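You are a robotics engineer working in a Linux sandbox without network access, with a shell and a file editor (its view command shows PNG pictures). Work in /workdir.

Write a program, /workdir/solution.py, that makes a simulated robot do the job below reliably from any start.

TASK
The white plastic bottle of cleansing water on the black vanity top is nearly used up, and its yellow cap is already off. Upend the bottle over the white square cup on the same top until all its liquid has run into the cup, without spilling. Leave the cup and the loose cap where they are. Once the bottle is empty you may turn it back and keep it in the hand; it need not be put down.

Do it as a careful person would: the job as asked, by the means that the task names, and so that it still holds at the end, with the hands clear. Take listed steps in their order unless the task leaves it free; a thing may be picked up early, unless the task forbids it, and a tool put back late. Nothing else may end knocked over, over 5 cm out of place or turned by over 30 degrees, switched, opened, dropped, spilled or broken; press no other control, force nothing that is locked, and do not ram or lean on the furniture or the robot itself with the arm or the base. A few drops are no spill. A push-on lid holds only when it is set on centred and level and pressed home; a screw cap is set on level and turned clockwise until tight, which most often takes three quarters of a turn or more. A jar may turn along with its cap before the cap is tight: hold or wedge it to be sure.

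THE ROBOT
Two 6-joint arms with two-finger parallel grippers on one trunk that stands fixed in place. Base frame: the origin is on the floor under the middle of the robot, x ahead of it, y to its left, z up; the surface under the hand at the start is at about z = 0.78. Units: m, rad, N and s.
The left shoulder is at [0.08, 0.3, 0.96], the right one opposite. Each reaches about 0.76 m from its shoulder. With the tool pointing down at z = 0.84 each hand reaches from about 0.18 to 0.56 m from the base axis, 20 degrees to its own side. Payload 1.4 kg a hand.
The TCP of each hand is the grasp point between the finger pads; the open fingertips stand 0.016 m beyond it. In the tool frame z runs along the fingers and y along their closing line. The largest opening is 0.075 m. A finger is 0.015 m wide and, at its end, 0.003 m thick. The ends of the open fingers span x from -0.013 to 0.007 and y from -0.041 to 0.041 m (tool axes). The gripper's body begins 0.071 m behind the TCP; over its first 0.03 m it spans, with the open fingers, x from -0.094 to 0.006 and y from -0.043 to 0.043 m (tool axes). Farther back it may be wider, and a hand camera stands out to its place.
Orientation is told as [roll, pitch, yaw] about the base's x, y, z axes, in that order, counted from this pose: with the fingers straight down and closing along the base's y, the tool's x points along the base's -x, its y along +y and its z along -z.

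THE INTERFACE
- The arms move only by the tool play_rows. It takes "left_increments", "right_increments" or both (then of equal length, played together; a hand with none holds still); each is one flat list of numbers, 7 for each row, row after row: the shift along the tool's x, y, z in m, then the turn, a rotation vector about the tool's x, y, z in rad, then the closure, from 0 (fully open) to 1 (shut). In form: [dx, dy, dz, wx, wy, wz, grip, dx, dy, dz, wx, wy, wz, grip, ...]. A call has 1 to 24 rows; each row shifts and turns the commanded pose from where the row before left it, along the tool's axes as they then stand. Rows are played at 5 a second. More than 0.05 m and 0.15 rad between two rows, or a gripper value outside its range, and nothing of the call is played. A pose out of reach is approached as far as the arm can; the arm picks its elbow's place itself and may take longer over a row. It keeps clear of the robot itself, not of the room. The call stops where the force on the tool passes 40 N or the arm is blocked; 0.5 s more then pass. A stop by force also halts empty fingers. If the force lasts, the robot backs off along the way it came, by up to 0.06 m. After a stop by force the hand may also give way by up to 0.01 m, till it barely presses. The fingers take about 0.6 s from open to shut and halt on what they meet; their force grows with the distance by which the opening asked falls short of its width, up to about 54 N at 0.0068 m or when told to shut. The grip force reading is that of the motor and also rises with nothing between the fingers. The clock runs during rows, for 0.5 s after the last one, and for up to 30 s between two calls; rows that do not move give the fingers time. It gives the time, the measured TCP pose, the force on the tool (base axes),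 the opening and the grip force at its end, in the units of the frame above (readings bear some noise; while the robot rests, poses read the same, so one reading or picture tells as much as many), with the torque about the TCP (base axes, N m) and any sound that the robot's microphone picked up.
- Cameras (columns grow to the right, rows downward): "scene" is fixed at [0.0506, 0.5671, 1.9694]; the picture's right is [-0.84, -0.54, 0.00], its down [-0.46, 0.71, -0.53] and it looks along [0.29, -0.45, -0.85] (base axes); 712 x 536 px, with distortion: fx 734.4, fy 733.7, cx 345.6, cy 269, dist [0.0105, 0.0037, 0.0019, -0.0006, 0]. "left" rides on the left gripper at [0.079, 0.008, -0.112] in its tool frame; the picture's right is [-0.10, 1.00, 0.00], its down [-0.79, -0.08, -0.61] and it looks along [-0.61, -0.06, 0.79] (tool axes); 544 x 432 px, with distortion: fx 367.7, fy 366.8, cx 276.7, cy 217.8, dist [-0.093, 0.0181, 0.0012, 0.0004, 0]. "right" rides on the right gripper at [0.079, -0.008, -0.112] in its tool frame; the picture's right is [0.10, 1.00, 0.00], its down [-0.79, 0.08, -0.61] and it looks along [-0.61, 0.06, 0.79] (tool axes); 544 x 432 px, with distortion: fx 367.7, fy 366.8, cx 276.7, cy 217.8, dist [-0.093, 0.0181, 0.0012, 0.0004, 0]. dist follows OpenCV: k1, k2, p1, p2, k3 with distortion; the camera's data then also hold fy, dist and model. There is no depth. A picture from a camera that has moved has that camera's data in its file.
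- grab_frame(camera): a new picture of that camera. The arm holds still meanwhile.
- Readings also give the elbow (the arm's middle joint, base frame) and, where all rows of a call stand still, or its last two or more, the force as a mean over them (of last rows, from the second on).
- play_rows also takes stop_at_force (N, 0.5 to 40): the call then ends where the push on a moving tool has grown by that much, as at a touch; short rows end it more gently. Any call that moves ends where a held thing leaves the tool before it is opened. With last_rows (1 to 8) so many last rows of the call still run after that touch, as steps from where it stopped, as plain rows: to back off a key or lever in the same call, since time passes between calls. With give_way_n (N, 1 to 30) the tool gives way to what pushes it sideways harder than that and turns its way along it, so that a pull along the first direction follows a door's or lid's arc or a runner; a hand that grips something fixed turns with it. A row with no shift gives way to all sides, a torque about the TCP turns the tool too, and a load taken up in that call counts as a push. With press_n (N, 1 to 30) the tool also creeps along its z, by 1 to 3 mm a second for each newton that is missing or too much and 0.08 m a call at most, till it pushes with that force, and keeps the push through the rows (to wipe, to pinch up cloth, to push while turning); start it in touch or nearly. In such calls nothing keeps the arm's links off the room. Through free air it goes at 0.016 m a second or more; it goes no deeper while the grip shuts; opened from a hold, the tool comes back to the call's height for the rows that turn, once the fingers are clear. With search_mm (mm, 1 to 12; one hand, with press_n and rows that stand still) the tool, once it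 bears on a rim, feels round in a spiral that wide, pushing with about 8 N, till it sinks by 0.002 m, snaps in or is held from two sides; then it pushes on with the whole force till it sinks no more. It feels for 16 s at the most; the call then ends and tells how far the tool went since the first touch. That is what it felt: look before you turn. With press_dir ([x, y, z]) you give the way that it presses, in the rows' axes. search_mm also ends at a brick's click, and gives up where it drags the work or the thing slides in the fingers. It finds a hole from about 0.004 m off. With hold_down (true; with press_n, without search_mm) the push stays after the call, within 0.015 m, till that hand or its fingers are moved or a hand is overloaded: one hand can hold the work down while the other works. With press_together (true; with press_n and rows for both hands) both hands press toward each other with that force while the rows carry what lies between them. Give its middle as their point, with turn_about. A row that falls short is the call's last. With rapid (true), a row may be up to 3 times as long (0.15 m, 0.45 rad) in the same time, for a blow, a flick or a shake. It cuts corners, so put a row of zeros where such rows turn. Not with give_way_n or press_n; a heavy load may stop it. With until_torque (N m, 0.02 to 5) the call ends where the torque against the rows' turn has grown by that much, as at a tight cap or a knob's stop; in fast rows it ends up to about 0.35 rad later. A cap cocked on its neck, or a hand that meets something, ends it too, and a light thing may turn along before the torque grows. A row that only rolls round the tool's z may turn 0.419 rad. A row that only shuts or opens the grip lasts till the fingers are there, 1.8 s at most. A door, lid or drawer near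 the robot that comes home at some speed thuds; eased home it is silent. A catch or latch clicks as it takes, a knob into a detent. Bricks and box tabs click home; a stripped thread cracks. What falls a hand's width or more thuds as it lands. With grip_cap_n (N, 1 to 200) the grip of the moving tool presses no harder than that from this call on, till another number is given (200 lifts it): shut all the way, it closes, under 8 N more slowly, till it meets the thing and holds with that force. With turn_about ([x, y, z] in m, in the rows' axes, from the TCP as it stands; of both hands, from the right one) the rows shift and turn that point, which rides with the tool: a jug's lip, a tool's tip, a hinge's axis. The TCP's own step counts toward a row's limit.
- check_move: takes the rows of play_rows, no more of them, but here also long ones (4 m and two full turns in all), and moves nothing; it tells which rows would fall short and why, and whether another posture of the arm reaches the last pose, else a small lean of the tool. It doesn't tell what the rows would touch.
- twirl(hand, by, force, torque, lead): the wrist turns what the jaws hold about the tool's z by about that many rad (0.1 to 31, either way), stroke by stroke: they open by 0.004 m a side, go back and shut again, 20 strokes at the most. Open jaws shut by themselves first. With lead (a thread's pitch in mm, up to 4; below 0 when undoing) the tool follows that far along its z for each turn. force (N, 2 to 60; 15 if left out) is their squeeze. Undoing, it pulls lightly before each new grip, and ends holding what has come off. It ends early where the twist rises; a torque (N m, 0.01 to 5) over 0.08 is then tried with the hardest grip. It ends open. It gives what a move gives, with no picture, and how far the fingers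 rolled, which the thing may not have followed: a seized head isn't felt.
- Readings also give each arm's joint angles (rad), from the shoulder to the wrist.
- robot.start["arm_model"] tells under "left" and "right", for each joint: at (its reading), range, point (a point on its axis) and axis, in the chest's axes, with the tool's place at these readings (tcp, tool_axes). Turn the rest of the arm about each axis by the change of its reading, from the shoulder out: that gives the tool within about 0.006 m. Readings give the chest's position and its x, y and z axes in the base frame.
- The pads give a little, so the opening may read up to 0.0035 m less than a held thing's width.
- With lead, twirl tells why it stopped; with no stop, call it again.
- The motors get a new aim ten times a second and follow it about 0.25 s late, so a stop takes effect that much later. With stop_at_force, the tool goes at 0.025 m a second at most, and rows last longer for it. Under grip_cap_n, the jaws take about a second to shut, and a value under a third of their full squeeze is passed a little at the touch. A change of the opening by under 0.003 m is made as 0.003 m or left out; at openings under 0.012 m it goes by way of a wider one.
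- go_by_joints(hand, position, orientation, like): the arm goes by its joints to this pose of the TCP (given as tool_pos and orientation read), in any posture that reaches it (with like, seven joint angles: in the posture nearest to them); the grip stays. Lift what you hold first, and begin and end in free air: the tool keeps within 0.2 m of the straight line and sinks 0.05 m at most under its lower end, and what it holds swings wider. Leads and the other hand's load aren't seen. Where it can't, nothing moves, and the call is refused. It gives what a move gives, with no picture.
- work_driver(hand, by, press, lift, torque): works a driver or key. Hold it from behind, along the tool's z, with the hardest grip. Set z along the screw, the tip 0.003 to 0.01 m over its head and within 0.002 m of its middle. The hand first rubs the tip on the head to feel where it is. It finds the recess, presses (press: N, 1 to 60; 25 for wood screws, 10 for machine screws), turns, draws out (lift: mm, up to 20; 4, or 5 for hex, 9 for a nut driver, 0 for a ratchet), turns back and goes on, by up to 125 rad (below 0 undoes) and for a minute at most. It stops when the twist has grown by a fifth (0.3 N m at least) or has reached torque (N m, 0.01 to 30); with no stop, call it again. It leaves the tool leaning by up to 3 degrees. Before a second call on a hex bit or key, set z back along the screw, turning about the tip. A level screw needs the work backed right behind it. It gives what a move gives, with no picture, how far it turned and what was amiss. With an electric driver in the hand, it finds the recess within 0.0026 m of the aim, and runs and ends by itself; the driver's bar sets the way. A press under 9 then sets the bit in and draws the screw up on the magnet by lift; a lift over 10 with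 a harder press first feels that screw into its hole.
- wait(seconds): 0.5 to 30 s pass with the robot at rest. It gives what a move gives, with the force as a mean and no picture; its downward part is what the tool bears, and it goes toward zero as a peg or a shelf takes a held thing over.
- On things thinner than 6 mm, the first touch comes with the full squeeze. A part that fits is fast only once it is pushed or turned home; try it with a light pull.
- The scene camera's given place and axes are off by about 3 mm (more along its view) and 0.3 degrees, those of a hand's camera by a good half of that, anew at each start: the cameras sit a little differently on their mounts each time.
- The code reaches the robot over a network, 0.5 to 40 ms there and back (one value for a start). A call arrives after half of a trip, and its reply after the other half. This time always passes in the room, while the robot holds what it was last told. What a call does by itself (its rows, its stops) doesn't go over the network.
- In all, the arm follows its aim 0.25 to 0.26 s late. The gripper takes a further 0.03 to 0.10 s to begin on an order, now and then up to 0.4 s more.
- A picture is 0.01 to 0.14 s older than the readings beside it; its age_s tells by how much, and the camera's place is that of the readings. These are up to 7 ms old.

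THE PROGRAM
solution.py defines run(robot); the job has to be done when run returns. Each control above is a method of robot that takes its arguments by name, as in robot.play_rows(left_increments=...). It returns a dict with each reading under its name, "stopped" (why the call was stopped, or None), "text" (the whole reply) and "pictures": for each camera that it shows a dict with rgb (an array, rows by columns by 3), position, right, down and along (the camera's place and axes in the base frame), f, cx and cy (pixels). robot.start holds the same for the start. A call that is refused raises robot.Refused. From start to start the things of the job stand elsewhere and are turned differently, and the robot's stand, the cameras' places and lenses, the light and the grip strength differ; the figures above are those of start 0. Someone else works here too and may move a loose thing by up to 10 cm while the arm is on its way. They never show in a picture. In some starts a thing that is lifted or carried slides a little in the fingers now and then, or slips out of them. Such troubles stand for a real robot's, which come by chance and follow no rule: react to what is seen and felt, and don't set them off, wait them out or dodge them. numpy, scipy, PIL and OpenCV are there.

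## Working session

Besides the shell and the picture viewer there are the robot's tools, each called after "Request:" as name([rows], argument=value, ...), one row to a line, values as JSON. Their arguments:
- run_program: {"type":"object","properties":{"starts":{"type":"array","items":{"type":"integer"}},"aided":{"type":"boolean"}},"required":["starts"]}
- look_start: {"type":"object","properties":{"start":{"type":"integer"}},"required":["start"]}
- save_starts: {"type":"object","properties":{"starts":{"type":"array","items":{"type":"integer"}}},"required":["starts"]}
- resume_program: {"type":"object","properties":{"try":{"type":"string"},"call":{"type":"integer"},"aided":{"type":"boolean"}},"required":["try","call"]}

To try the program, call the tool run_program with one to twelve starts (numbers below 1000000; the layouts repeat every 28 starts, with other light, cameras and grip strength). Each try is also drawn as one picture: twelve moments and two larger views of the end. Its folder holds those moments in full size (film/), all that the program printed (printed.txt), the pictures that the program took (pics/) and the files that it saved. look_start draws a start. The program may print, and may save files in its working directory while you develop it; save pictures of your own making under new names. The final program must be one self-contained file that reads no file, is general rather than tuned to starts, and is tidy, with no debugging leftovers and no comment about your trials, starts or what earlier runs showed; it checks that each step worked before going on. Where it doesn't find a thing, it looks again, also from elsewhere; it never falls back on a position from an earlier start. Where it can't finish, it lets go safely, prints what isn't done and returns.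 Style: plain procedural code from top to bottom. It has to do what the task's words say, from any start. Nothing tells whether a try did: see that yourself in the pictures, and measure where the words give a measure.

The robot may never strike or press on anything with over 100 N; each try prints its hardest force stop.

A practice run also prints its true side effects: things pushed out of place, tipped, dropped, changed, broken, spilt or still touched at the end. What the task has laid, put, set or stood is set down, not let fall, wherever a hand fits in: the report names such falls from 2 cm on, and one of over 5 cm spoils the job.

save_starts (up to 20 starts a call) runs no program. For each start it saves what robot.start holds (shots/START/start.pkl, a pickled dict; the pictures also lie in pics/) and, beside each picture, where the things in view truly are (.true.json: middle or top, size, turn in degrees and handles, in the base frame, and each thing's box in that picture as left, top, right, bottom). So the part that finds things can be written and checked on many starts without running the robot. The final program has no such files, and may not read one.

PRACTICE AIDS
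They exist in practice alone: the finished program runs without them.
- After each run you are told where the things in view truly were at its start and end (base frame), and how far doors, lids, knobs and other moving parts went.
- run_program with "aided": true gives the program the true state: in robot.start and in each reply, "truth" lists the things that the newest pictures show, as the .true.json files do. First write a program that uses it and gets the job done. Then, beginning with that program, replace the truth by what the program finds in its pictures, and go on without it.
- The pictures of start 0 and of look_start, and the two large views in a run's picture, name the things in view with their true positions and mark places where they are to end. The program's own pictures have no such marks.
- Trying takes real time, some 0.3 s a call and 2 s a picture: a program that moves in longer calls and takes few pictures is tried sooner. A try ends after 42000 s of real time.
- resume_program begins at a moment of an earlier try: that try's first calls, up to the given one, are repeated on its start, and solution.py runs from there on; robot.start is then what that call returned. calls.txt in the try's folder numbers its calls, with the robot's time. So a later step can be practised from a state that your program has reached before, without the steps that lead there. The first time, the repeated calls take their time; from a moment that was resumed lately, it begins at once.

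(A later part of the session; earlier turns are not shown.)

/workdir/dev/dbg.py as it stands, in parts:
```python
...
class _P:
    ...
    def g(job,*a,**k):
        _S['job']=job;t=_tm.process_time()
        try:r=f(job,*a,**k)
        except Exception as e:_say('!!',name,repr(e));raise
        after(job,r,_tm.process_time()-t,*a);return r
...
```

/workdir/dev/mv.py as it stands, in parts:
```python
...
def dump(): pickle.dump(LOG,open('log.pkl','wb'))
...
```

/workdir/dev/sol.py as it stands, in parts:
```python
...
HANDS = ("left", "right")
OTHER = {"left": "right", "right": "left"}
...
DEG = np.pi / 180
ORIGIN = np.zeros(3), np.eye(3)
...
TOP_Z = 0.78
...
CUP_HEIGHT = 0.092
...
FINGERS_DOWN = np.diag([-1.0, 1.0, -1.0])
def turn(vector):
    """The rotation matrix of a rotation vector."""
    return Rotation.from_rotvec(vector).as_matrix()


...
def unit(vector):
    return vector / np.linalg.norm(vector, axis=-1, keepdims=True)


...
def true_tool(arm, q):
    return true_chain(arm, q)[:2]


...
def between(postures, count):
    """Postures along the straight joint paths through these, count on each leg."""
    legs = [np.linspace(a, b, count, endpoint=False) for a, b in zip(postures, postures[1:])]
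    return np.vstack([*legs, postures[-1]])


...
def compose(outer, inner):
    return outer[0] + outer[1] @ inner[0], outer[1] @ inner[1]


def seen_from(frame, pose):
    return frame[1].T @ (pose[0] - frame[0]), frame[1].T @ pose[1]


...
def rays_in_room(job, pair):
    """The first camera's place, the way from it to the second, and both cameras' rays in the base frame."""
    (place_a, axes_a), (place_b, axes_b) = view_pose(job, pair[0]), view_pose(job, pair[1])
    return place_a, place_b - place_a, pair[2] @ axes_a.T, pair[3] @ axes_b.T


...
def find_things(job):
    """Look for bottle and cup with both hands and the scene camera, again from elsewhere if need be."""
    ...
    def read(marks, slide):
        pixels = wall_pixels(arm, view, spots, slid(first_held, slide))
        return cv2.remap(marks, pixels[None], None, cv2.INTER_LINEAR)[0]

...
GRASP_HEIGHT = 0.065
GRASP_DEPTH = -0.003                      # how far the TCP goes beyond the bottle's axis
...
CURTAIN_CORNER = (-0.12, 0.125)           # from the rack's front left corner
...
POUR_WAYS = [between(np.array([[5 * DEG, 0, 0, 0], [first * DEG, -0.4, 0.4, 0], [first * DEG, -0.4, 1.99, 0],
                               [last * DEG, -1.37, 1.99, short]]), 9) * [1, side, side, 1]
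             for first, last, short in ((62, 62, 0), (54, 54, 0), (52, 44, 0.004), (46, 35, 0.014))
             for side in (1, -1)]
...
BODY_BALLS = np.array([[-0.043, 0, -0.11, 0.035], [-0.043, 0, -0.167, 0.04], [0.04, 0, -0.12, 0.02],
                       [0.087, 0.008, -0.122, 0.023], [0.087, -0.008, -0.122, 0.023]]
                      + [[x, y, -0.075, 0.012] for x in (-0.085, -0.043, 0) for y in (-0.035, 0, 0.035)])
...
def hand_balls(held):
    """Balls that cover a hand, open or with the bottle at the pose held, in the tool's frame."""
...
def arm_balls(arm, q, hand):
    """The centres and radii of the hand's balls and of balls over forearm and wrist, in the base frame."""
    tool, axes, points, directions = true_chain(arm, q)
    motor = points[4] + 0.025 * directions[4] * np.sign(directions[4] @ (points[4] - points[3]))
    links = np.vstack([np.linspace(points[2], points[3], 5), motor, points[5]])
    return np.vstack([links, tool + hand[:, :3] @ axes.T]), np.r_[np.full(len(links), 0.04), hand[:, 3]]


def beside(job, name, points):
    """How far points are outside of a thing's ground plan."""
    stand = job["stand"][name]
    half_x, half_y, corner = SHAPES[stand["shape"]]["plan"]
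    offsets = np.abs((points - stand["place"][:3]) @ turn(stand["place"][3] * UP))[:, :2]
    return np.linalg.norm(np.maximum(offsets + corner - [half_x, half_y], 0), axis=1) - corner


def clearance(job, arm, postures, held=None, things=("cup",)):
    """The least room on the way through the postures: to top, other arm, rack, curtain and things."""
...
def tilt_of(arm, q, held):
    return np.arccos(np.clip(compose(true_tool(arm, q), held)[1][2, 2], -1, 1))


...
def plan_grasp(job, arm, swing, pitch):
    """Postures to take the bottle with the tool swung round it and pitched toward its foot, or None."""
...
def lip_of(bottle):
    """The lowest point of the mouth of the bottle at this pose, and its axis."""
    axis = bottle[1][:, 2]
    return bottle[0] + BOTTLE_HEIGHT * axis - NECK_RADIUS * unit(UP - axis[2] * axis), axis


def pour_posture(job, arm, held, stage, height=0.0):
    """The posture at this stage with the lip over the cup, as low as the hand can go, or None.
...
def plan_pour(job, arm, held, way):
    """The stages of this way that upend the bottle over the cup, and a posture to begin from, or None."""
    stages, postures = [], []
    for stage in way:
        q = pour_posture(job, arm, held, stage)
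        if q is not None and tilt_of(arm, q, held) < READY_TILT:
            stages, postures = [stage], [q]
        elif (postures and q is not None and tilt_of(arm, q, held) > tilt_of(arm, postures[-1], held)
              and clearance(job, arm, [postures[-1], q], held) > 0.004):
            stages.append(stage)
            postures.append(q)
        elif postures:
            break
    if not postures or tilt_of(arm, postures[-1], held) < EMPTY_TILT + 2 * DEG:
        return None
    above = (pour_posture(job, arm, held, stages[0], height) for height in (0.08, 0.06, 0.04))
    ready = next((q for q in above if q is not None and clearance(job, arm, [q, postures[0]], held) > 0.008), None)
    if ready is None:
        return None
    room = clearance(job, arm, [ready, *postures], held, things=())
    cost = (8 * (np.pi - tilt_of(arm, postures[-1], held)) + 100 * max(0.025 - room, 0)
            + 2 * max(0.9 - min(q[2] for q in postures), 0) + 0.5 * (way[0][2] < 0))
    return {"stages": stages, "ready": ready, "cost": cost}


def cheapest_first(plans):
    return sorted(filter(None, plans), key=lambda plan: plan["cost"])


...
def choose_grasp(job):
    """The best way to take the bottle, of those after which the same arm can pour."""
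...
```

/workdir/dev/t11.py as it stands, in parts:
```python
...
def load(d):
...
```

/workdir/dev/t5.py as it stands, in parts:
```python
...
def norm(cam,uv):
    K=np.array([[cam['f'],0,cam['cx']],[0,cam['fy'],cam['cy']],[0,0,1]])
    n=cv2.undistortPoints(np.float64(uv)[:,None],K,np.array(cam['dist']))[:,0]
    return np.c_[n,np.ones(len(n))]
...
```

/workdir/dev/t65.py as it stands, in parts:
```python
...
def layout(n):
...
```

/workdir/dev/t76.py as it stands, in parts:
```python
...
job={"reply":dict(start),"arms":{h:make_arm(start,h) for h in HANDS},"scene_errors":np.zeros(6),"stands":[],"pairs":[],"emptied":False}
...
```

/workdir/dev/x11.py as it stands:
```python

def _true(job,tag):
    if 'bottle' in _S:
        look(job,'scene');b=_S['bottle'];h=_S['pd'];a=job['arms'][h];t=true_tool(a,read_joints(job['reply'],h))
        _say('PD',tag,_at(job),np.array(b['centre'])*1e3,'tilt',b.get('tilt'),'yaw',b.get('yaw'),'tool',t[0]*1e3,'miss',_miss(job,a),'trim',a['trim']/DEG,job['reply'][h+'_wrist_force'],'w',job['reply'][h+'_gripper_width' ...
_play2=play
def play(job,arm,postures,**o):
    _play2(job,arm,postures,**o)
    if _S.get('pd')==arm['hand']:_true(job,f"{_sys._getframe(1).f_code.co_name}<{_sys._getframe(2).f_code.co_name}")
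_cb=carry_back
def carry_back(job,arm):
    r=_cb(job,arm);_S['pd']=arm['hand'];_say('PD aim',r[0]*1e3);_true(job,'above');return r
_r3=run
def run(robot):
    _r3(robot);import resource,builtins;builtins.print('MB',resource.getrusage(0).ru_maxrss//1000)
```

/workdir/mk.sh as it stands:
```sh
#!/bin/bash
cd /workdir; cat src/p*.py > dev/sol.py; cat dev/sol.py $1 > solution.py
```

```bash
cd /workdir; cat > dev/t77.py <<'E'
exec(open('dev/t76.py').read().split('for k in range(2)')[0])
find_things(job)
import copy,time
pickle.dump(job,open('dev/job160.pkl','wb'))
points=[]
for pair in job["pairs"]:
    origin, base, first, second = rays_in_room(job, pair)
    across = np.cross(unit(first), unit(second)) + 1e-9
    spread = np.linalg.norm(across, axis=1)
    depth = (np.cross(base, unit(second)) * across).sum(axis=1) / spread ** 2
    meet = (spread > 0.12) & (np.abs(across @ base) / spread < 0.005 * depth)
    points.append((origin + unit(first) * depth[:, None])[meet])
x,y,z=np.vstack(points).T
last = np.max([stand["place"][:2] for stand in job["stand"].values()], axis=0)
behind = (z > TOP_Z + 0.025) & (x > last[0] + 0.04) & (x < 1.05) & (y > -0.15) & (y < 0.35)
print(behind.sum(),np.percentile(x[behind],[0,5,10,20,30,50]))
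front=job['rack'][0];print(np.sort(y[behind&(x<front+.06)]))
r0=job['rack'].copy()
for dx,dy in [(0,0),(-.005,0),(-.01,0),(-.02,0),(-.03,0),(0,-.007),(-.01,-.007),(0,.02)]:
    job['rack']=r0+[dx,dy]
    try:g=choose_grasp(job);print(job['rack'],g['arm']['hand'],g['swing']/DEG,g['pitch']/DEG,g['cost'])
    except RuntimeError as e:print(job['rack'],e)
job['rack']=r0
for h,arm in job['arms'].items():
  for p in (25,32,39):
    gs=cheapest_first(plan_grasp(job,arm,s*DEG,p*DEG) for s in range(-70,71,5))
    print(h,p,len(gs),[None if (pl:=plan_pour(job,arm,gs[0]['held'],w)) is None else round(pl['cost'],1) for w in POUR_WAYS] if gs else None)
E
export OMP_NUM_THREADS=1 OPENBLAS_NUM_THREADS=1; python dev/t77.py 044 160
```

```text
76 [0.671 0.701 0.706 0.708 0.711 0.721]
[-0.145 -0.139 -0.117 -0.105 -0.102 -0.1   -0.089 -0.086 -0.086 -0.086 -0.085 -0.084 -0.084 -0.084 -0.084 -0.079 -0.079 -0.077 -0.077 -0.077 -0.077 -0.071 -0.069 -0.069 -0.064 -0.057 -0.055 -0.054
 -0.053 -0.05  -0.045 -0.043 -0.036 -0.036 -0.029 -0.029 -0.026 -0.024 -0.022 -0.017 -0.014 -0.005  0.01   0.012  0.012  0.018  0.028  0.03   0.034  0.039  0.042  0.042  0.044  0.05   0.081  0.082
  0.093  0.096  0.106  0.109  0.115  0.116  0.117  0.144  0.147  0.149  0.154  0.162  0.177  0.179  0.179]
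[0.704 0.158] left -20.0 25.0 8.867985593031536
[0.699 0.158] neither hand can take the bottle and upend it over the cup
[0.694 0.158] neither hand can take the bottle and upend it over the cup
[0.684 0.158] neither hand can take the bottle and upend it over the cup
[0.674 0.158] neither hand can take the bottle and upend it over the cup
[0.704 0.151] left -20.0 25.0 8.867985593031536
[0.694 0.151] neither hand can take the bottle and upend it over the cup
[0.704 0.178] left -20.0 25.0 8.867985593031536
left 25 27 [None, None, None, np.float64(7.1), None, np.float64(7.5), None, np.float64(8.0)]
left 32 26 [None, None, None, None, None, None, None, None]
left 39 25 [None, None, None, None, None, None, None, None]
right 25 28 [None, None, None, None, None, None, None, None]
right 32 29 [None, None, None, None, None, None, None, None]
right 39 29 [None, None, None, None, None, None, None, None]
```

```bash
cd /workdir; cat > dev/t78.py <<'E'
import sys,pickle
sys.path.insert(0,'dev')
from sol import *
np.set_printoptions(precision=3,suppress=True,linewidth=200)
job=pickle.load(open('dev/job160.pkl','rb'))
def why(job,arm,q,held):
    other = job["arms"][OTHER[arm["hand"]]]
    others, other_radii = arm_balls(other, other["q"], BODY_BALLS)
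    hand=hand_balls(held)
    centres, radii = arm_balls(arm, q, hand)
    gaps = [centres[:, 2] - TOP_Z, (cdist(centres, others) - other_radii).min(axis=1) - 0.06,
            job["rack"][0] - centres[:, 0],
            np.linalg.norm(np.maximum(job["rack"] + CURTAIN_CORNER - centres[:, :2], 0), axis=1)]
    above = centres[:, 2] - TOP_Z - CUP_HEIGHT
    gaps.append(np.hypot(np.maximum(beside(job, 'cup', centres), 0), np.maximum(above, 0)))
    g=np.array(gaps)-radii
    return ' '.join(f"{n}:{g[k].min()*1e3:.0f}(b{g[k].argmin()}@{centres[g[k].argmin()]})" for k,n in enumerate(['top','arm','rack','curt','cup']) if n in('rack','curt') and g[k].min()<.03)
for h in HANDS:
  arm=job['arms'][h]
  for p in (25,):
    g=cheapest_first(plan_grasp(job,arm,s*DEG,p*DEG) for s in range(-20,21,10))[0]
    for i,w in enumerate(POUR_WAYS):
        if i not in(0,1,3,6,7):continue
        print(h,p,'way',i)
        for st in w[::2]:
            q=pour_posture(job,arm,g['held'],st)
            print('   ',st, None if q is None else f"tilt {tilt_of(arm,q,g['held'])/DEG:.0f} "+why(job,arm,q,g['held']))
E
export OMP_NUM_THREADS=1 OPENBLAS_NUM_THREADS=1; python dev/t78.py | cut -c1-170 | head -80
```

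```text
left 25 way 0
    [0.087 0.    0.    0.   ] tilt 21 
    [ 0.308 -0.089  0.089  0.   ] tilt 11 
    [ 0.529 -0.178  0.178  0.   ] tilt 16 
    [ 0.75  -0.267  0.267  0.   ] tilt 29 
    [ 0.972 -0.356  0.356  0.   ] tilt 44 
    [ 1.082 -0.4    0.577  0.   ] tilt 58 
    [ 1.082 -0.4    0.93   0.   ] tilt 69 
    [ 1.082 -0.4    1.283  0.   ] tilt 80 
    [ 1.082 -0.4    1.637  0.   ] tilt 89 
    [ 1.082 -0.4    1.99   0.   ] tilt 96 
    [ 1.082 -0.616  1.99   0.   ] tilt 106 
    [ 1.082 -0.831  1.99   0.   ] tilt 117 curt:29(b8@[0.566 0.216 0.997])
    [ 1.082 -1.047  1.99   0.   ] tilt 128 curt:6(b8@[0.575 0.238 0.987])
    [ 1.082 -1.262  1.99   0.   ] tilt 138 rack:22(b5@[0.642 0.249 1.001]) curt:-12(b8@[0.585 0.254 0.971])
left 25 way 1
    [ 0.087 -0.    -0.     0.   ] tilt 21 
    [ 0.308  0.089 -0.089  0.   ] tilt 10 
    [ 0.529  0.178 -0.178  0.   ] tilt 14 
    [ 0.75   0.267 -0.267  0.   ] tilt 28 
    [ 0.972  0.356 -0.356  0.   ] tilt 43 
    [ 1.082  0.4   -0.577  0.   ] tilt 57 
    [ 1.082  0.4   -0.93   0.   ] tilt 69 curt:21(b28@[0.585 0.261 0.906])
    [ 1.082  0.4   -1.283  0.   ] tilt 81 curt:20(b31@[0.605 0.263 0.91 ])
    [ 1.082  0.4   -1.637  0.   ] tilt 90 curt:19(b11@[0.567 0.244 1.031])
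    [ 1.082  0.4   -1.99   0.   ] tilt 97 rack:2(b25@[0.702 0.211 0.914])
    [ 1.082  0.616 -1.99   0.   ] tilt 108 rack:10(b24@[0.694 0.212 0.925])
    [ 1.082  0.831 -1.99   0.   ] tilt 118 rack:20(b24@[0.684 0.207 0.955])
    [ 1.082  1.047 -1.99   0.   ] tilt 129 
    [ 1.082  1.262 -1.99   0.   ] tilt 140 
left 25 way 3
    [ 0.087 -0.    -0.     0.   ] tilt 21 
    [ 0.277  0.089 -0.089  0.   ] tilt 11 
    [ 0.467  0.178 -0.178  0.   ] tilt 13 
    [ 0.657  0.267 -0.267  0.   ] tilt 24 
    [ 0.847  0.356 -0.356  0.   ] tilt 38 
    [ 0.942  0.4   -0.577  0.   ] tilt 52 
    [ 0.942  0.4   -0.93   0.   ] tilt 66 curt:22(b28@[0.59  0.26  0.902])
    [ 0.942  0.4   -1.283  0.   ] tilt 79 curt:20(b31@[0.606 0.263 0.908])
    [ 0.942  0.4   -1.637  0.   ] tilt 90 curt:20(b10@[0.562 0.246 1.028])
    [ 0.942  0.4   -1.99   0.   ] tilt 100 rack:5(b24@[0.699 0.213 0.915])
    [ 0.942  0.616 -1.99   0.   ] tilt 110 rack:15(b24@[0.689 0.214 0.937])
    [ 0.942  0.831 -1.99   0.   ] tilt 119 rack:28(b24@[0.676 0.211 0.965])
    [ 0.942  1.047 -1.99   0.   ] tilt 129 
    [ 0.942  1.262 -1.99   0.   ] tilt 139 
left 25 way 6
    [0.087 0.    0.    0.   ] tilt 21 
    [ 0.246 -0.089  0.089  0.   ] tilt 14 
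    [ 0.405 -0.178  0.178  0.   ] tilt 14 
    [ 0.564 -0.267  0.267  0.   ] tilt 23 
    [ 0.723 -0.356  0.356  0.   ] tilt 34 
    [ 0.803 -0.4    0.577  0.   ] tilt 48 
    [ 0.803 -0.4    0.93   0.   ] tilt 63 
    [ 0.803 -0.4    1.283  0.   ] tilt 78 
    [ 0.803 -0.4    1.637  0.   ] tilt 91 
    [ 0.803 -0.4    1.99   0.   ] tilt 102 
    [ 0.76  -0.616  1.99   0.003] tilt 111 
    [ 0.718 -0.831  1.99   0.006] tilt 120 curt:29(b5@[0.569 0.216 1.041])
    [ 0.675 -1.047  1.99   0.009] tilt 127 curt:7(b5@[0.577 0.236 1.034])
    [ 0.632 -1.262  1.99   0.012] tilt 133 curt:-9(b5@[0.589 0.251 1.024])
left 25 way 7
    [ 0.087 -0.    -0.     0.   ] tilt 21 
    [ 0.246  0.089 -0.089  0.   ] tilt 13 
    [ 0.405  0.178 -0.178  0.   ] tilt 13 
    [ 0.564  0.267 -0.267  0.   ] tilt 21 
    [ 0.723  0.356 -0.356  0.   ] tilt 33 
    [ 0.803  0.4   -0.577  0.   ] tilt 47 
    [ 0.803  0.4   -0.93   0.   ] tilt 62 curt:24(b28@[0.595 0.259 0.9  ])
    [ 0.803  0.4   -1.283  0.   ] tilt 77 curt:20(b30@[0.613 0.262 0.91 ])
    [ 0.803  0.4   -1.637  0.   ] tilt 91 curt:26(b10@[0.547 0.252 1.019])
    [ 0.803  0.4   -1.99   0.   ] tilt 102 rack:8(b24@[0.696 0.213 0.928]) curt:29(b11@[0.57  0.232 1.039])
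    [ 0.76   0.616 -1.99   0.003] tilt 111 rack:25(b23@[0.679 0.219 0.945])
    [ 0.718  0.831 -1.99   0.006] tilt 119 
    [ 0.675  1.047 -1.99   0.009] tilt 127 
    [ 0.632  1.262 -1.99   0.012] tilt 133 
right 25 way 0
    [0.087 0.    0.    0.   ] tilt 20 
    [ 0.308 -0.089  0.089  0.   ] tilt 9 
    [ 0.529 -0.178  0.178  0.   ] tilt 13 
    [ 0.75  -0.267  0.267  0.   ] None
```

```bash
cd /workdir; cat dev/t75.py; ls dev/*.pkl; cat dev/mock.py | head -60
```

```text
import sys;sys.path.insert(0,'/workdir/dev')
from t65 import *
from multiprocessing import Pool
def make(n,seed):
    job,b=layout(n);job['stand']['bottle']={'shape':'bottle','place':np.r_[b,.78,0]};rng=np.random.default_rng(seed)
    for a in job['arms'].values():
        a['errors']=rng.normal(size=16)*ARM_ERROR_SIZES*np.r_[.6,.4,.4,.65,.6,.9,[.6]*10];a['q']=watch_posture(a)
    job['rack']=job['rack']+rng.normal(size=2)*[.005,.02]
    return job
def one(a):
    n,seed,h,P=a;sol.GRASP_HEIGHT=h;sol.GRASP_ANGLES['bottle']=(P,range(-70,71,10))
    try:g=choose_grasp(make(n,seed))
    except RuntimeError:return '.'
    return ('LlX' if g['arm']['hand']=='left' else 'RrY')[min(P.index(round(g['pitch']/DEG)),2)]
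if __name__=='__main__':
    N=eval(sys.argv[2]);K=int(sys.argv[3])
    for h,P in eval(sys.argv[1]):
        R=Pool(2).map(one,[(n,s,h,P) for n in N for s in range(K)],1)
        print(h,P,' '.join(f"{n}:{''.join(R[i*K:i*K+K])}" for i,n in enumerate(N)),flush=True)
dev/holds.pkl
dev/job160.pkl
dev/pnp.pkl
dev/pnp2.pkl
dev/sfm.pkl
dev/t62.pkl
dev/t69.pkl
dev/t69_base.pkl
dev/t69_new.pkl
import pickle,numpy as np,sys
sys.path.insert(0,'/workdir/dev')
import kin
from scipy.spatial.transform import Rotation as Rot
class Mock:
    class Refused(Exception):pass
    def __init__(s,n):
        s.start=pickle.load(open(f'/workdir/shots/{n}/start.pkl','rb'));s.r=dict(s.start);s.t=0;s.A={};s.q={};s.cmd={};s.path=[]
        for h in('left','right'):
            s.A[h]=kin.make_arm(s.start,h);s.q[h]=kin.q6(s.start,h);s.cmd[h]=(np.array(s.start[h+'_tool_pos']),kin.rpy2R(s.start[h+'_orientation']))
    def play_rows(s,**k):
        for h in('left','right'):
            if h+'_increments' not in k:continue
            rows=np.array(k[h+'_increments']).reshape(-1,7);assert 1<=len(rows)<=24
            for r in rows:
                assert np.linalg.norm(r[:3])<=.05 and np.linalg.norm(r[3:6])<=.15,r
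                p,R=s.cmd[h];s.cmd[h]=(p+R@r[:3],R@kin.rotv(r[3:6]));s.q[h],e=kin.ik(s.A[h],*s.cmd[h],s.q[h],margin=0.0)
                if e>2e-3:print('MOCK short',e,s.q[h])
                s.path.append((h,s.q[h]))
            s.t+=len(rows)/5+.5
            p,R=kin.fk(s.A[h],s.q[h]);s.r={**s.r,h+'_tool_pos':p,h+'_orientation':kin.R2rpy(R),h+'_joint angles':kin.q7(s.q[h]),h+'_gripper_width':.075*(1-rows[-1,6]),'time':s.t,'stopped':None}
        return s.r
    def wait(s,seconds):s.t+=seconds;s.r={**s.r,'time':s.t};return s.r
    def grab_frame(s,camera):return {'pictures':s.start['pictures'],'stopped':None}
if __name__=='__main__':
    import runpy,os;os.chdir('/tmp')
    m=Mock(int(sys.argv[1]));runpy.run_path('/workdir/solution.py')['run'](m);print('time',m.t)
    for h,q in m.path[:12]:print(h,kin.fk(m.A[h],q)[0].round(3))
```

View /workdir/runs/044_start160/pics/021_right.png

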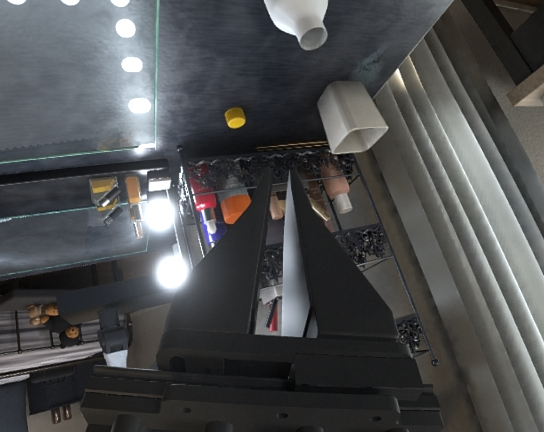

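```bash
cd /workdir; cat dev/t65.py | head -40; export OMP_NUM_THREADS=1 OPENBLAS_NUM_THREADS=1; time python dev/t75.py "[(.065,(25,32,39))]" "range(28)" 6
```

```text
import sys,pickle,json,glob,collections;sys.path.insert(0,'/workdir/dev')
import numpy as np,sol
from sol import *
def layout(n):
    start=pickle.load(open(f'/workdir/shots/{n}/start.pkl','rb'));T={}
    for f in glob.glob(f'/workdir/shots/{n}/pics/*.true.json'):
        t=json.load(open(f));t=t.get('things',t) if isinstance(t,dict) else t
        T.update({x['name']:x for x in t})
    job={'reply':start,'arms':{h:make_arm(start,h) for h in HANDS},'emptied':False}
    for a in job['arms'].values():a['q']=watch_posture(a)
    d=np.array(T['top vanity drawer']['centre'][:2]);job['rack']=d+[.222,.16]
    c=T['square cup'];job['stand']={'cup':{'shape':'cup','place':np.r_[c['centre'][:2],.78,c['yaw']*DEG]}}
    return job,np.array(T['micellar water bottle']['centre'][:2])
def why(job,arm,swing,pitch):
    stand=job['stand']['bottle'];foot,axes=resting(stand['shape'],stand['place']);middle=foot+axes@THING_MIDDLE
    bearing=np.arctan2(*(middle-arm['points'][0])[1::-1]);axes=axes@turn(swing*UP)
    tool=np.array([GRASP_DEPTH,0,GRASP_HEIGHT]),turn([0,pitch-np.pi/2,0])@FINGERS_DOWN;held=seen_from(tool,ORIGIN)
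    eye=middle+turn((bearing+np.clip(swing,-.6,.6))*UP)@[-.29,0,.98-middle[2]];P=[look_posture(arm,eye,middle)]
    for b in [(foot-back*axes[:,0]+up*UP,axes) for back,up in((.075,.005),(.04,.002),(0,0))]+lift_poses((foot,axes)):P.append(solve_hold(arm,b,held,P[-1]))
    if P[-1] is None:return 'ik%d'%[p is None for p in P].index(True)
    r=[clearance(job,arm,[watch_posture(arm),*P[:2]],things=THINGS),clearance(job,arm,P[1:4]),clearance(job,arm,P[4:],held)]
    if min(r)<.003:return 'room%d'%np.argmin(r)
    return 'OK' if any(plan_pour(job,arm,held,w) for w in POUR_WAYS) else 'nopour'
if __name__=='__main__':
    job,b=layout(23);print(job['rack'],b)
    job['stand']['bottle']={'shape':'fallen bottle','place':np.r_[.697,.057,.78,38*DEG]}
    for h,arm in job['arms'].items():
        for p in (-72,-64,-56,-48,-40,-30,-15,0,20):print(h,p,[why(job,arm,s*DEG,p*DEG) for s in(-30,-20,-10,0,10,20,30)])
0.065 (25, 32, 39) 0:RRRRRR 1:LLLLLL 2:RRRRRR 3:LLLLLL 4:RRRRRR 5:RRRRRR 6:RRRRRR 7:LLLLLL 8:LLLLLL 9:LLLLLL 10:LLLLLL 11:RRRRRR 12:RRRRRR 13:LLLLLL 14:LLLLLL 15:LLLLLL 16:LLLLLL 17:RRRRRR 18:RRRRRR 19:LLLLLL 20:LLLLLL 21:LLLLLL 22:LLLLLL 23:LLLLLL 24:RLRRLL 25:RRRRRR 26:LLLLLL 27:RRRRRR
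real	1m29.724s
user	2m56.874s
sys	0m0.197s
```

```bash
cd /workdir; cat > dev/t79.py <<'E'
import sys;sys.path.insert(0,'/workdir/dev')
from t65 import *
from multiprocessing import Pool
np.set_printoptions(precision=3,suppress=True,linewidth=200)
def ways(rows):
    return [between(np.array([[5*DEG,0,0,0],[f*DEG,-s0,.4,0],[f*DEG,-s1,1.99,0],[l*DEG,-1.37,1.99,sh]]),9)*[1,side,side,1] for f,l,sh,s0,s1 in rows for side in (1,-1)]
def held_of(p):
    return seen_from((np.array([GRASP_DEPTH,0,GRASP_HEIGHT]),turn([0,p*DEG-np.pi/2,0])@FINGERS_DOWN),ORIGIN)
def lips(job,arm,held,pl):
    r=[]
    for st in pl['stages']:
        q=pour_posture(job,arm,held,st);t=tilt_of(arm,q,held)/DEG
        if 88<t<122:r.append((t,(lip_of(compose(true_tool(arm,q),held))[0][2]-TOP_Z-CUP_HEIGHT)*1e3))
    return r
if __name__=='__main__':
    for n in range(28):
        job,b=layout(n);print(n,job['rack'],job['stand']['cup']['place'][:2]-job['rack'],b-job['rack'])
    job=pickle.load(open('dev/job160.pkl','rb'));arm=job['arms']['left'];held=held_of(25)
    job['rack']=job['rack']+[.05,0]
    for row in [(54,54,0,.4,.4),(54,54,0,.4,.6),(54,54,0,.4,.8),(54,54,0,.6,.6),(54,54,0,.6,.8),(54,54,0,.2,.8),(46,46,0,.4,.7),(62,62,0,.4,.7)]:
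        w=ways([row])[1];pl=plan_pour(job,arm,held,w)
        if pl is None:print(row,None);continue
        P=[pour_posture(job,arm,held,s) for s in pl['stages']]
        xs=max((lambda c,r:(c[:,0]+r).max())(*arm_balls(arm,q,hand_balls(held))) for q in between(P,3))
        print(row,'xmax %.3f'%xs,'room %.3f'%clearance(job,arm,P,held,()),' '.join('%d:%d'%x for x in lips(job,arm,held,pl)))
E
export OMP_NUM_THREADS=1 OPENBLAS_NUM_THREADS=1; python dev/t79.py
```

```text
0 [0.764 0.192] [-0.291 -0.111] [-0.233 -0.262]
1 [0.764 0.142] [-0.306 -0.088] [-0.311 -0.304]
2 [0.764 0.242] [-0.229 -0.188] [-0.144 -0.31 ]
3 [0.814 0.192] [-0.183 -0.111] [-0.316 -0.284]
4 [0.814 0.242] [-0.307 -0.212] [-0.142 -0.273]
5 [0.814 0.142] [-0.314 -0.156] [-0.133 -0.162]
6 [0.764 0.192] [-0.329 -0.223] [-0.111 -0.289]
7 [0.764 0.192] [-0.11  -0.115] [-0.259 -0.217]
8 [0.814 0.242] [-0.207 -0.097] [-0.293 -0.22 ]
9 [0.814 0.192] [-0.186 -0.058] [-0.268 -0.274]
10 [0.914 0.242] [-0.293 -0.186] [-0.291 -0.305]
11 [0.764 0.142] [-0.153 -0.184] [-0.31  -0.218]
12 [0.764 0.192] [-0.157 -0.244] [-0.258 -0.229]
13 [0.814 0.242] [-0.242 -0.049] [-0.31  -0.248]
14 [0.814 0.242] [-0.233 -0.079] [-0.3   -0.213]
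15 [0.764 0.192] [-0.131 -0.062] [-0.273 -0.205]
16 [0.714 0.242] [-0.183 -0.212] [-0.096 -0.161]
17 [0.714 0.242] [-0.281 -0.138] [-0.082 -0.303]
18 [0.814 0.142] [-0.25  -0.039] [-0.143 -0.177]
19 [0.814 0.142] [-0.261 -0.037] [-0.284 -0.247]
20 [0.714 0.192] [-0.119 -0.072] [-0.326 -0.259]
21 [0.814 0.142] [-0.213 -0.093] [-0.27  -0.249]
22 [0.714 0.192] [-0.309 -0.057] [-0.294 -0.297]
23 [0.764 0.142] [-0.287 -0.217] [-0.143 -0.144]
24 [0.714 0.192] [-0.124 -0.148] [-0.102 -0.311]
25 [0.764 0.192] [-0.326 -0.145] [-0.286 -0.263]
26 [0.714 0.242] [-0.079 -0.108] [-0.264 -0.181]
27 [0.764 0.192] [-0.285 -0.148] [-0.178 -0.202]
(54, 54, 0, 0.4, 0.4) xmax 0.699 room 0.024 90:18 95:15 99:13 104:15 109:16 114:19 119:25
(54, 54, 0, 0.4, 0.6) xmax 0.690 room 0.024 90:20 97:18 103:18 108:16 112:17 116:21 120:28
(54, 54, 0, 0.4, 0.8) xmax 0.678 room 0.025 88:23 96:21 104:22 111:22 117:23 120:28
(54, 54, 0, 0.6, 0.6) xmax 0.690 room 0.025 93:19 99:19 104:18 108:16 112:17 116:21 120:28
(54, 54, 0, 0.6, 0.8) xmax 0.678 room 0.026 92:23 99:25 106:23 112:24 117:23 120:28
(54, 54, 0, 0.2, 0.8) xmax 0.678 room 0.024 93:19 102:21 110:21 117:23 120:28
(46, 46, 0, 0.4, 0.7) xmax 0.678 room 0.024 92:24 100:24 107:24 114:25 117:29 120:32
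(62, 62, 0, 0.4, 0.7) xmax 0.690 room 0.025 88:21 95:16 101:15 107:14 111:13 115:17 119:21
```

```bash
cd /workdir; cat > dev/t80.py <<'E'
import sys;sys.path.insert(0,'/workdir/dev')
from t79 import *
BASE=[(62,62,0,.4,.4),(54,54,0,.4,.4),(52,44,.004,.4,.4),(46,35,.014,.4,.4)]
SETS={'base':BASE,'a':[(58,58,0,.4,.75)],'b':[(54,54,0,.4,.8)],'c':[(58,58,0,.4,.95)]}
def ok(job,W):
    held=held_of(25)
    return ''.join(h[0] for h,arm in job['arms'].items() if any(plan_pour(job,arm,held,w) for w in W))
def one(n):
    job,b=layout(n);r0=job['rack'].copy();out=f'{n}: '
    for name,rows in SETS.items():
        W=ways(rows);out+=f' | {name} '
        for dy in (-.03,0):
            res=[]
            for dx in (0,-.01,-.02,-.03,-.04):
                job['rack']=r0+[dx,dy];res.append(ok(job,W) or '.')
            out+=','.join(res)+'  '
    return out
if __name__=='__main__':
    for o in Pool(2).imap(one,[7,15,20,24,26,11,12,9,3,16]):print(o,flush=True)
E
export OMP_NUM_THREADS=1 OPENBLAS_NUM_THREADS=1; time python dev/t80.py
```

```text
7:  | base l,l,l,l,l  l,l,l,l,l   | a .,.,.,.,.  .,.,.,.,.   | b .,.,.,.,.  .,.,.,.,.   | c .,.,.,.,.  .,.,.,.,.  
15:  | base l,l,l,.,.  l,l,l,l,l   | a l,l,l,l,.  l,l,l,l,l   | b l,l,l,l,l  l,l,l,l,l   | c l,l,l,l,l  l,l,l,l,l  
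20:  | base l,l,.,.,.  l,l,l,l,l   | a l,l,l,.,.  l,l,l,l,l   | b l,l,l,.,.  l,l,l,l,l   | c l,l,l,l,l  l,l,l,l,l  
24:  | base lr,lr,lr,lr,lr  lr,lr,lr,lr,lr   | a l,l,l,l,.  l,l,l,l,.   | b l,l,l,l,.  l,l,l,l,.   | c l,l,l,l,.  l,l,l,l,.  
26:  | base l,l,l,l,.  l,l,l,l,.   | a l,.,.,.,.  l,.,.,.,.   | b l,l,.,.,.  l,l,.,.,.   | c l,.,.,.,.  l,.,.,.,.  
11:  | base lr,lr,lr,lr,lr  lr,lr,lr,lr,lr   | a r,r,r,r,r  r,r,r,r,r   | b r,r,r,r,r  r,r,r,r,r   | c r,r,r,r,r  r,r,r,r,r  
12:  | base lr,lr,lr,lr,lr  lr,lr,lr,lr,lr   | a r,r,r,r,r  r,r,r,r,r   | b r,r,r,r,r  r,r,r,r,r   | c r,r,r,r,r  r,r,r,r,r  
9:  | base l,l,l,l,l  l,l,l,l,l   | a l,l,l,l,l  l,l,l,l,l   | b l,l,l,l,l  l,l,l,l,l   | c l,l,l,l,l  l,l,l,l,l  
3:  | base l,l,l,l,l  l,l,l,l,l   | a l,l,l,l,l  l,l,l,l,l   | b l,l,l,l,l  l,l,l,l,l   | c l,l,l,l,l  l,l,l,l,l  
16:  | base lr,lr,lr,lr,lr  lr,lr,lr,lr,lr   | a lr,lr,lr,lr,lr  lr,lr,lr,lr,lr   | b lr,lr,lr,lr,lr  lr,lr,lr,lr,lr   | c lr,lr,lr,lr,lr  lr,lr,lr,lr,lr  
real	0m28.284s
user	0m52.002s
sys	0m0.068s
```

```bash
cd /workdir; python - <<'E'
p='src/p6_plan.py';s=open(p).read()
old='''            + 2 * max(0.9 - min(q[2] for q in postures), 0) + 0.5 * (way[0][2] < 0))'''
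assert old in s
s=s.replace(old,'''            + 2 * max(0.9 - min(q[2] for q in postures), 0))''')
open(p,'w').write(s)
E
./mk.sh; python -c "
import sys;sys.path.insert(0,'dev');import sol
print([w[0][2]<0 for w in sol.POUR_WAYS])"; cat dev/sol.py dev/dbg.py dev/x11.py > solution.py
```

```text
[np.False_, np.False_, np.False_, np.False_, np.False_, np.False_, np.False_, np.False_]
```

Request:
run_program(starts=[148,156,159], aided=true)

```text
start 148: the program ran to its end; ended at 144 s after 108 calls; force stops 0; side effects: none; picture: runs/047_start148/film.png
truly, at the start (base frame, m): micellar water bottle middle [0.521, 0.022, 0.846], turned 56.0 degrees; square cup middle [0.607, 0.145, 0.826], turned -158.0 degrees; contour palette lid middle [0.513, -0.325, 0.662], turned to -0.0 degrees (shut 0.0, open 130.0); wide vanity drawer middle [0.572, -0.257, 0.682], slid to 0.024 (shut 0.0, open 0.281); blush palette lid middle [0.504, -0.175, 0.662], turned to -0.0 degrees (shut 0.0, open 130.0); glass plate middle [0.657, -0.409, 0.782], turned -88.0 degrees; top vanity drawer middle [0.592, 0.082, 0.653], slid to 0.0 (shut 0.0, open 0.281); end vanity drawer middle [0.598, -0.624, 0.682], slid to 0.0 (shut 0.0, open 0.281)
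truly, at the end (base frame, m): micellar water bottle middle [0.519, 0.018, 0.846], turned 56.0 degrees; square cup middle [0.607, 0.145, 0.826], turned -158.0 degrees
truly, parts that move: contour palette lid turns from 0 (shut) to 130 (open) degrees: -0 at the start, -0 to -0 on the way, -0 at the end; wide vanity drawer slides from 0 (shut) to 281 (open) mm: 24 at the start, 24 to 24 on the way, 24 at the end; blush palette lid turns from 0 (shut) to 130 (open) degrees: -0 at the start, -0 to -0 on the way, -0 at the end; top vanity drawer slides from 0 (shut) to 281 (open) mm: 0 at the start, 0 to 0 on the way, 0 at the end; end vanity drawer slides from 0 (shut) to 281 (open) mm: 0 at the start, 0 to 0 on the way, 0 at the end; second vanity drawer slides from 0 (shut) to 281 (open) mm: 0 at the start, 0 to 0 on the way, 0 at the end; palette lid turns from 0 (shut) to 130 (open) degrees: -0 at the start, -0 to -0 on the way, -0 at the end
Done: the bottle was upended over the cup and has drained.
MB 262

start 156: the program ran to its end; ended at 165 s after 114 calls; force stops 0; side effects: none; picture: runs/047_start156/film.png
truly, at the start (base frame, m): micellar water bottle middle [0.618, 0.081, 0.846], turned -77.0 degrees; square cup middle [0.531, 0.03, 0.826], turned -166.0 degrees; glass plate middle [0.557, -0.409, 0.782], turned -88.0 degrees; wide vanity drawer middle [0.472, -0.257, 0.682], slid to 0.024 (shut 0.0, open 0.281); contour palette lid middle [0.413, -0.325, 0.662], turned to -0.0 degrees (shut 0.0, open 130.0); contour palette middle [0.413, -0.325, 0.653], turned -99.0 degrees; blush palette lid middle [0.404, -0.175, 0.662], turned to -0.0 degrees (shut 0.0, open 130.0); blush palette middle [0.404, -0.175, 0.653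], turned -84.0 degrees; top vanity drawer middle [0.492, 0.082, 0.653], slid to 0.0 (shut 0.0, open 0.281); foundation cap middle [0.742, 0.208, 0.911], turned -90.0 degrees; foundation bottle middle [0.742, 0.208, 0.862], turned -90.0 degrees; mirror colour key middle [0.747, -0.37, 0.789], slid to -0.0 (shut 0.0, open 0.002); concealer tube cap middle [0.746, 0.156, 0.913], turned -90.0 degrees; mirror power key middle [0.747, -0.406, 0.789], slid to -0.0 (shut 0.0, open 0.002); lid middle [0.64, 0.01, 0.789], turned -90.0 degrees; mirror dimmer key middle [0.747, -0.442, 0.789], slid to -0.0 (shut 0.0, open 0.002)
truly, at the end (base frame, m): micellar water bottle middle [0.618, 0.08, 0.846], turned -86.0 degrees; square cup middle [0.531, 0.03, 0.826], turned -166.0 degrees; glass plate middle [0.557, -0.409, 0.782], turned -88.0 degrees; wide vanity drawer middle [0.472, -0.257, 0.682], slid to 0.024 (shut 0.0, open 0.281)
truly, parts that move: wide vanity drawer slides from 0 (shut) to 281 (open) mm: 24 at the start, 24 to 24 on the way, 24 at the end; contour palette lid turns from 0 (shut) to 130 (open) degrees: -0 at the start, -0 to -0 on the way, -0 at the end; blush palette lid turns from 0 (shut) to 130 (open) degrees: -0 at the start, -0 to -0 on the way, -0 at the end; top vanity drawer slides from 0 (shut) to 281 (open) mm: 0 at the start, 0 to 0 on the way, 0 at the end; mirror colour key slides from 0 (shut) to 2 (open) mm: -0 at the start, -0 to -0 on the way, -0 at the end; mirror power key slides from 0 (shut) to 2 (open) mm: -0 at the start, -0 to -0 on the way, -0 at the end; mirror dimmer key slides from 0 (shut) to 2 (open) mm: -0 at the start, -0 to -0 on the way, -0 at the end; end vanity drawer slides from 0 (shut) to 281 (open) mm: 0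 at the start, 0 to 0 on the way, 0 at the end
Done: the bottle was upended over the cup and has drained.
MB 233

start 159: the program ran to its end; ended at 147 s after 109 calls; force stops 0; side effects: none; picture: runs/047_start159/film.png
truly, at the start (base frame, m): micellar water bottle middle [0.53, -0.105, 0.846], turned -14.0 degrees; square cup middle [0.553, 0.105, 0.826], turned -148.0 degrees; blush palette lid middle [0.504, -0.275, 0.662], turned to -0.0 degrees (shut 0.0, open 130.0); wide vanity drawer middle [0.572, -0.357, 0.682], slid to 0.024 (shut 0.0, open 0.281); contour palette lid middle [0.513, -0.425, 0.662], turned to -0.0 degrees (shut 0.0, open 130.0); glass plate middle [0.657, -0.509, 0.782], turned -88.0 degrees; lid middle [0.74, -0.09, 0.789], turned -90.0 degrees; top vanity drawer middle [0.592, -0.018, 0.653], slid to 0.0 (shut 0.0, open 0.281)
truly, at the end (base frame, m): micellar water bottle middle [0.529, -0.109, 0.847], turned -15.0 degrees; square cup middle [0.553, 0.105, 0.826], turned -148.0 degrees
truly, parts that move: blush palette lid turns from 0 (shut) to 130 (open) degrees: -0 at the start, -0 to -0 on the way, -0 at the end; wide vanity drawer slides from 0 (shut) to 281 (open) mm: 24 at the start, 24 to 24 on the way, 24 at the end; contour palette lid turns from 0 (shut) to 130 (open) degrees: -0 at the start, -0 to -0 on the way, -0 at the end; top vanity drawer slides from 0 (shut) to 281 (open) mm: 0 at the start, 0 to 0 on the way, 0 at the end; second vanity drawer slides from 0 (shut) to 281 (open) mm: 0 at the start, 0 to 0 on the way, 0 at the end; palette lid turns from 0 (shut) to 130 (open) degrees: -0 at the start, -0 to -0 on the way, -0 at the end; lash case lid turns from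 0 (shut) to 100 (open) degrees: -0 at the start, -0 to -0 on the way, -0 at the end; trinket box lid turns from 0 (shut) to 95 (open) degrees: -0 at the start, -0 to -0 on the way, -0 at the end
Done: the bottle was upended over the cup and has drained.
MB 233
```

```bash
cd /workdir; for s in 148 156 159; do echo == $s; grep -a "^PD" runs/047_start$s/out.txt | cut -c1-90,150-220 | tail -7; done; ./mk.sh; awk 'length>120' solution.py | wc -l; python -m pyflakes solution.py 2>&1 | head; grep -n "print(" solution.py; md5sum solution.py; cp solution.py final_v4.py; rm -rf src_v4; cp -r src src_v4
```

```text
== 148
PD move<put_down [92 t130] [520.  19. 860.] tilt 0 yaw 56.0 tool [518.5  21.2 855.6] miss , -0.5, 2.0] w 0.0462
PD move<put_down [95 t132] [519.  18. 847.] tilt 0 yaw 56.0 tool [518.5  21.5 843.5] miss  0.7, 2.0] w 0.0462
PD set_grip<put_down [97 t134] [519.  18. 846.] tilt 0 yaw 56.0 tool [518.5  21.5 843.5] m-1.8, -0.3, 1.9] w 0.0542
PD set_grip<put_down [99 t136] [519.  18. 846.] tilt 0 yaw 56.0 tool [518.7  21.8 843.5] m-1.1, 0.7, 1.6] w 0.075
PD set_grip<withdraw [101 t138] [519.  18. 846.] tilt 0 yaw 56.0 tool [518.7  21.8 843.5] [-1.7, 0.1, 1.5] w 0.075
PD move<withdraw [103 t140] [519.  18. 846.] tilt 0 yaw 56.0 tool [518.5  22.4 974.8] miss7, -0.7, -1.7] w 0.075
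PD move<withdraw [105 t144] [519.  18. 846.] tilt 0 yaw 56.0 tool [ 302.9  258.5 1089.8] m-3.2] w 0.075
== 156
PD settle<g [98 t149] [617.  79. 861.] tilt 1 yaw -82.0 tool [617.4  80.5 858.2] miss [-1.8, 1.1] w 0.046
PD move<put_down [101 t152] [619.  80. 847.] tilt 1 yaw -87.0 tool [620.5  80.6 843.7] mis.6, -0.4, 1.2] w 0.0451
PD set_grip<put_down [103 t154] [618.  80. 846.] tilt 0 yaw -86.0 tool [618.5  79.8 843.3] [-2.6, -0.1, 1.4] w 0.0541
PD set_grip<put_down [105 t156] [618.  80. 846.] tilt 0 yaw -86.0 tool [617.   80.9 840. ] [-3.5, -0.2, -0.6] w 0.075
PD set_grip<withdraw [107 t158] [618.  80. 846.] tilt 0 yaw -86.0 tool [617.   80.9 840. ] [-4.6, 0.3, 0.2] w 0.075
PD move<withdraw [109 t161] [618.  80. 846.] tilt 0 yaw -86.0 tool [619.2  80.5 967.7] mis6, -0.6, -1.0] w 0.075
PD move<withdraw [111 t165] [618.  80. 846.] tilt 0 yaw -86.0 tool [ 304.   262.  1095.3]  w 0.075
== 159
PD move<put_down [94 t133] [ 529. -109.  848.] tilt 0 yaw -15.0 tool [ 529.6 -107.6  844. ] [-0.3, 0.9, 1.2] w 0.0462
PD settle<g [96 t134] [ 528. -109.  847.] tilt 0 yaw -15.0 tool [ 529.3 -106.5  843.2] mis2, -0.9, 1.3] w 0.0462
PD set_grip<put_down [98 t136] [ 529. -109.  847.] tilt 0 yaw -15.0 tool [ 529.6 -105.5  8-0.1] [-0.4, 0.0, 1.9] w 0.0542
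PD set_grip<put_down [100 t138] [ 529. -109.  847.] tilt 0 yaw -15.0 tool [ 529.3 -105.7   -0.1] [0.3, -1.0, 1.8] w 0.075
PD set_grip<withdraw [102 t140] [ 529. -109.  847.] tilt 0 yaw -15.0 tool [ 529.3 -105.7   -0.1] [0.1, -0.1, 2.0] w 0.075
PD move<withdraw [104 t142] [ 529. -109.  847.] tilt 0 yaw -15.0 tool [ 528.7 -103.9  971.1] [0.3, 0.6, -2.2] w 0.075
PD move<withdraw [106 t147] [ 529. -109.  847.] tilt 0 yaw -15.0 tool [ 303.6  261.9 1095.1.5] w 0.075
0
python3.13: No module named pyflakes
1101:        print("The bottle lay on its side, so some liquid may have run out on the top.")
1262:            print("Done: the bottle was upended over the cup and has drained.")
1265:            print("Trouble:", trouble)
1269:            print("Trouble while drawing back:", trouble)
1271:    print("The bottle is empty, but it could not be stood back on the top." if job["emptied"]
cc2658c1063b15a9d8d0976904ae4d54  solution.py
```

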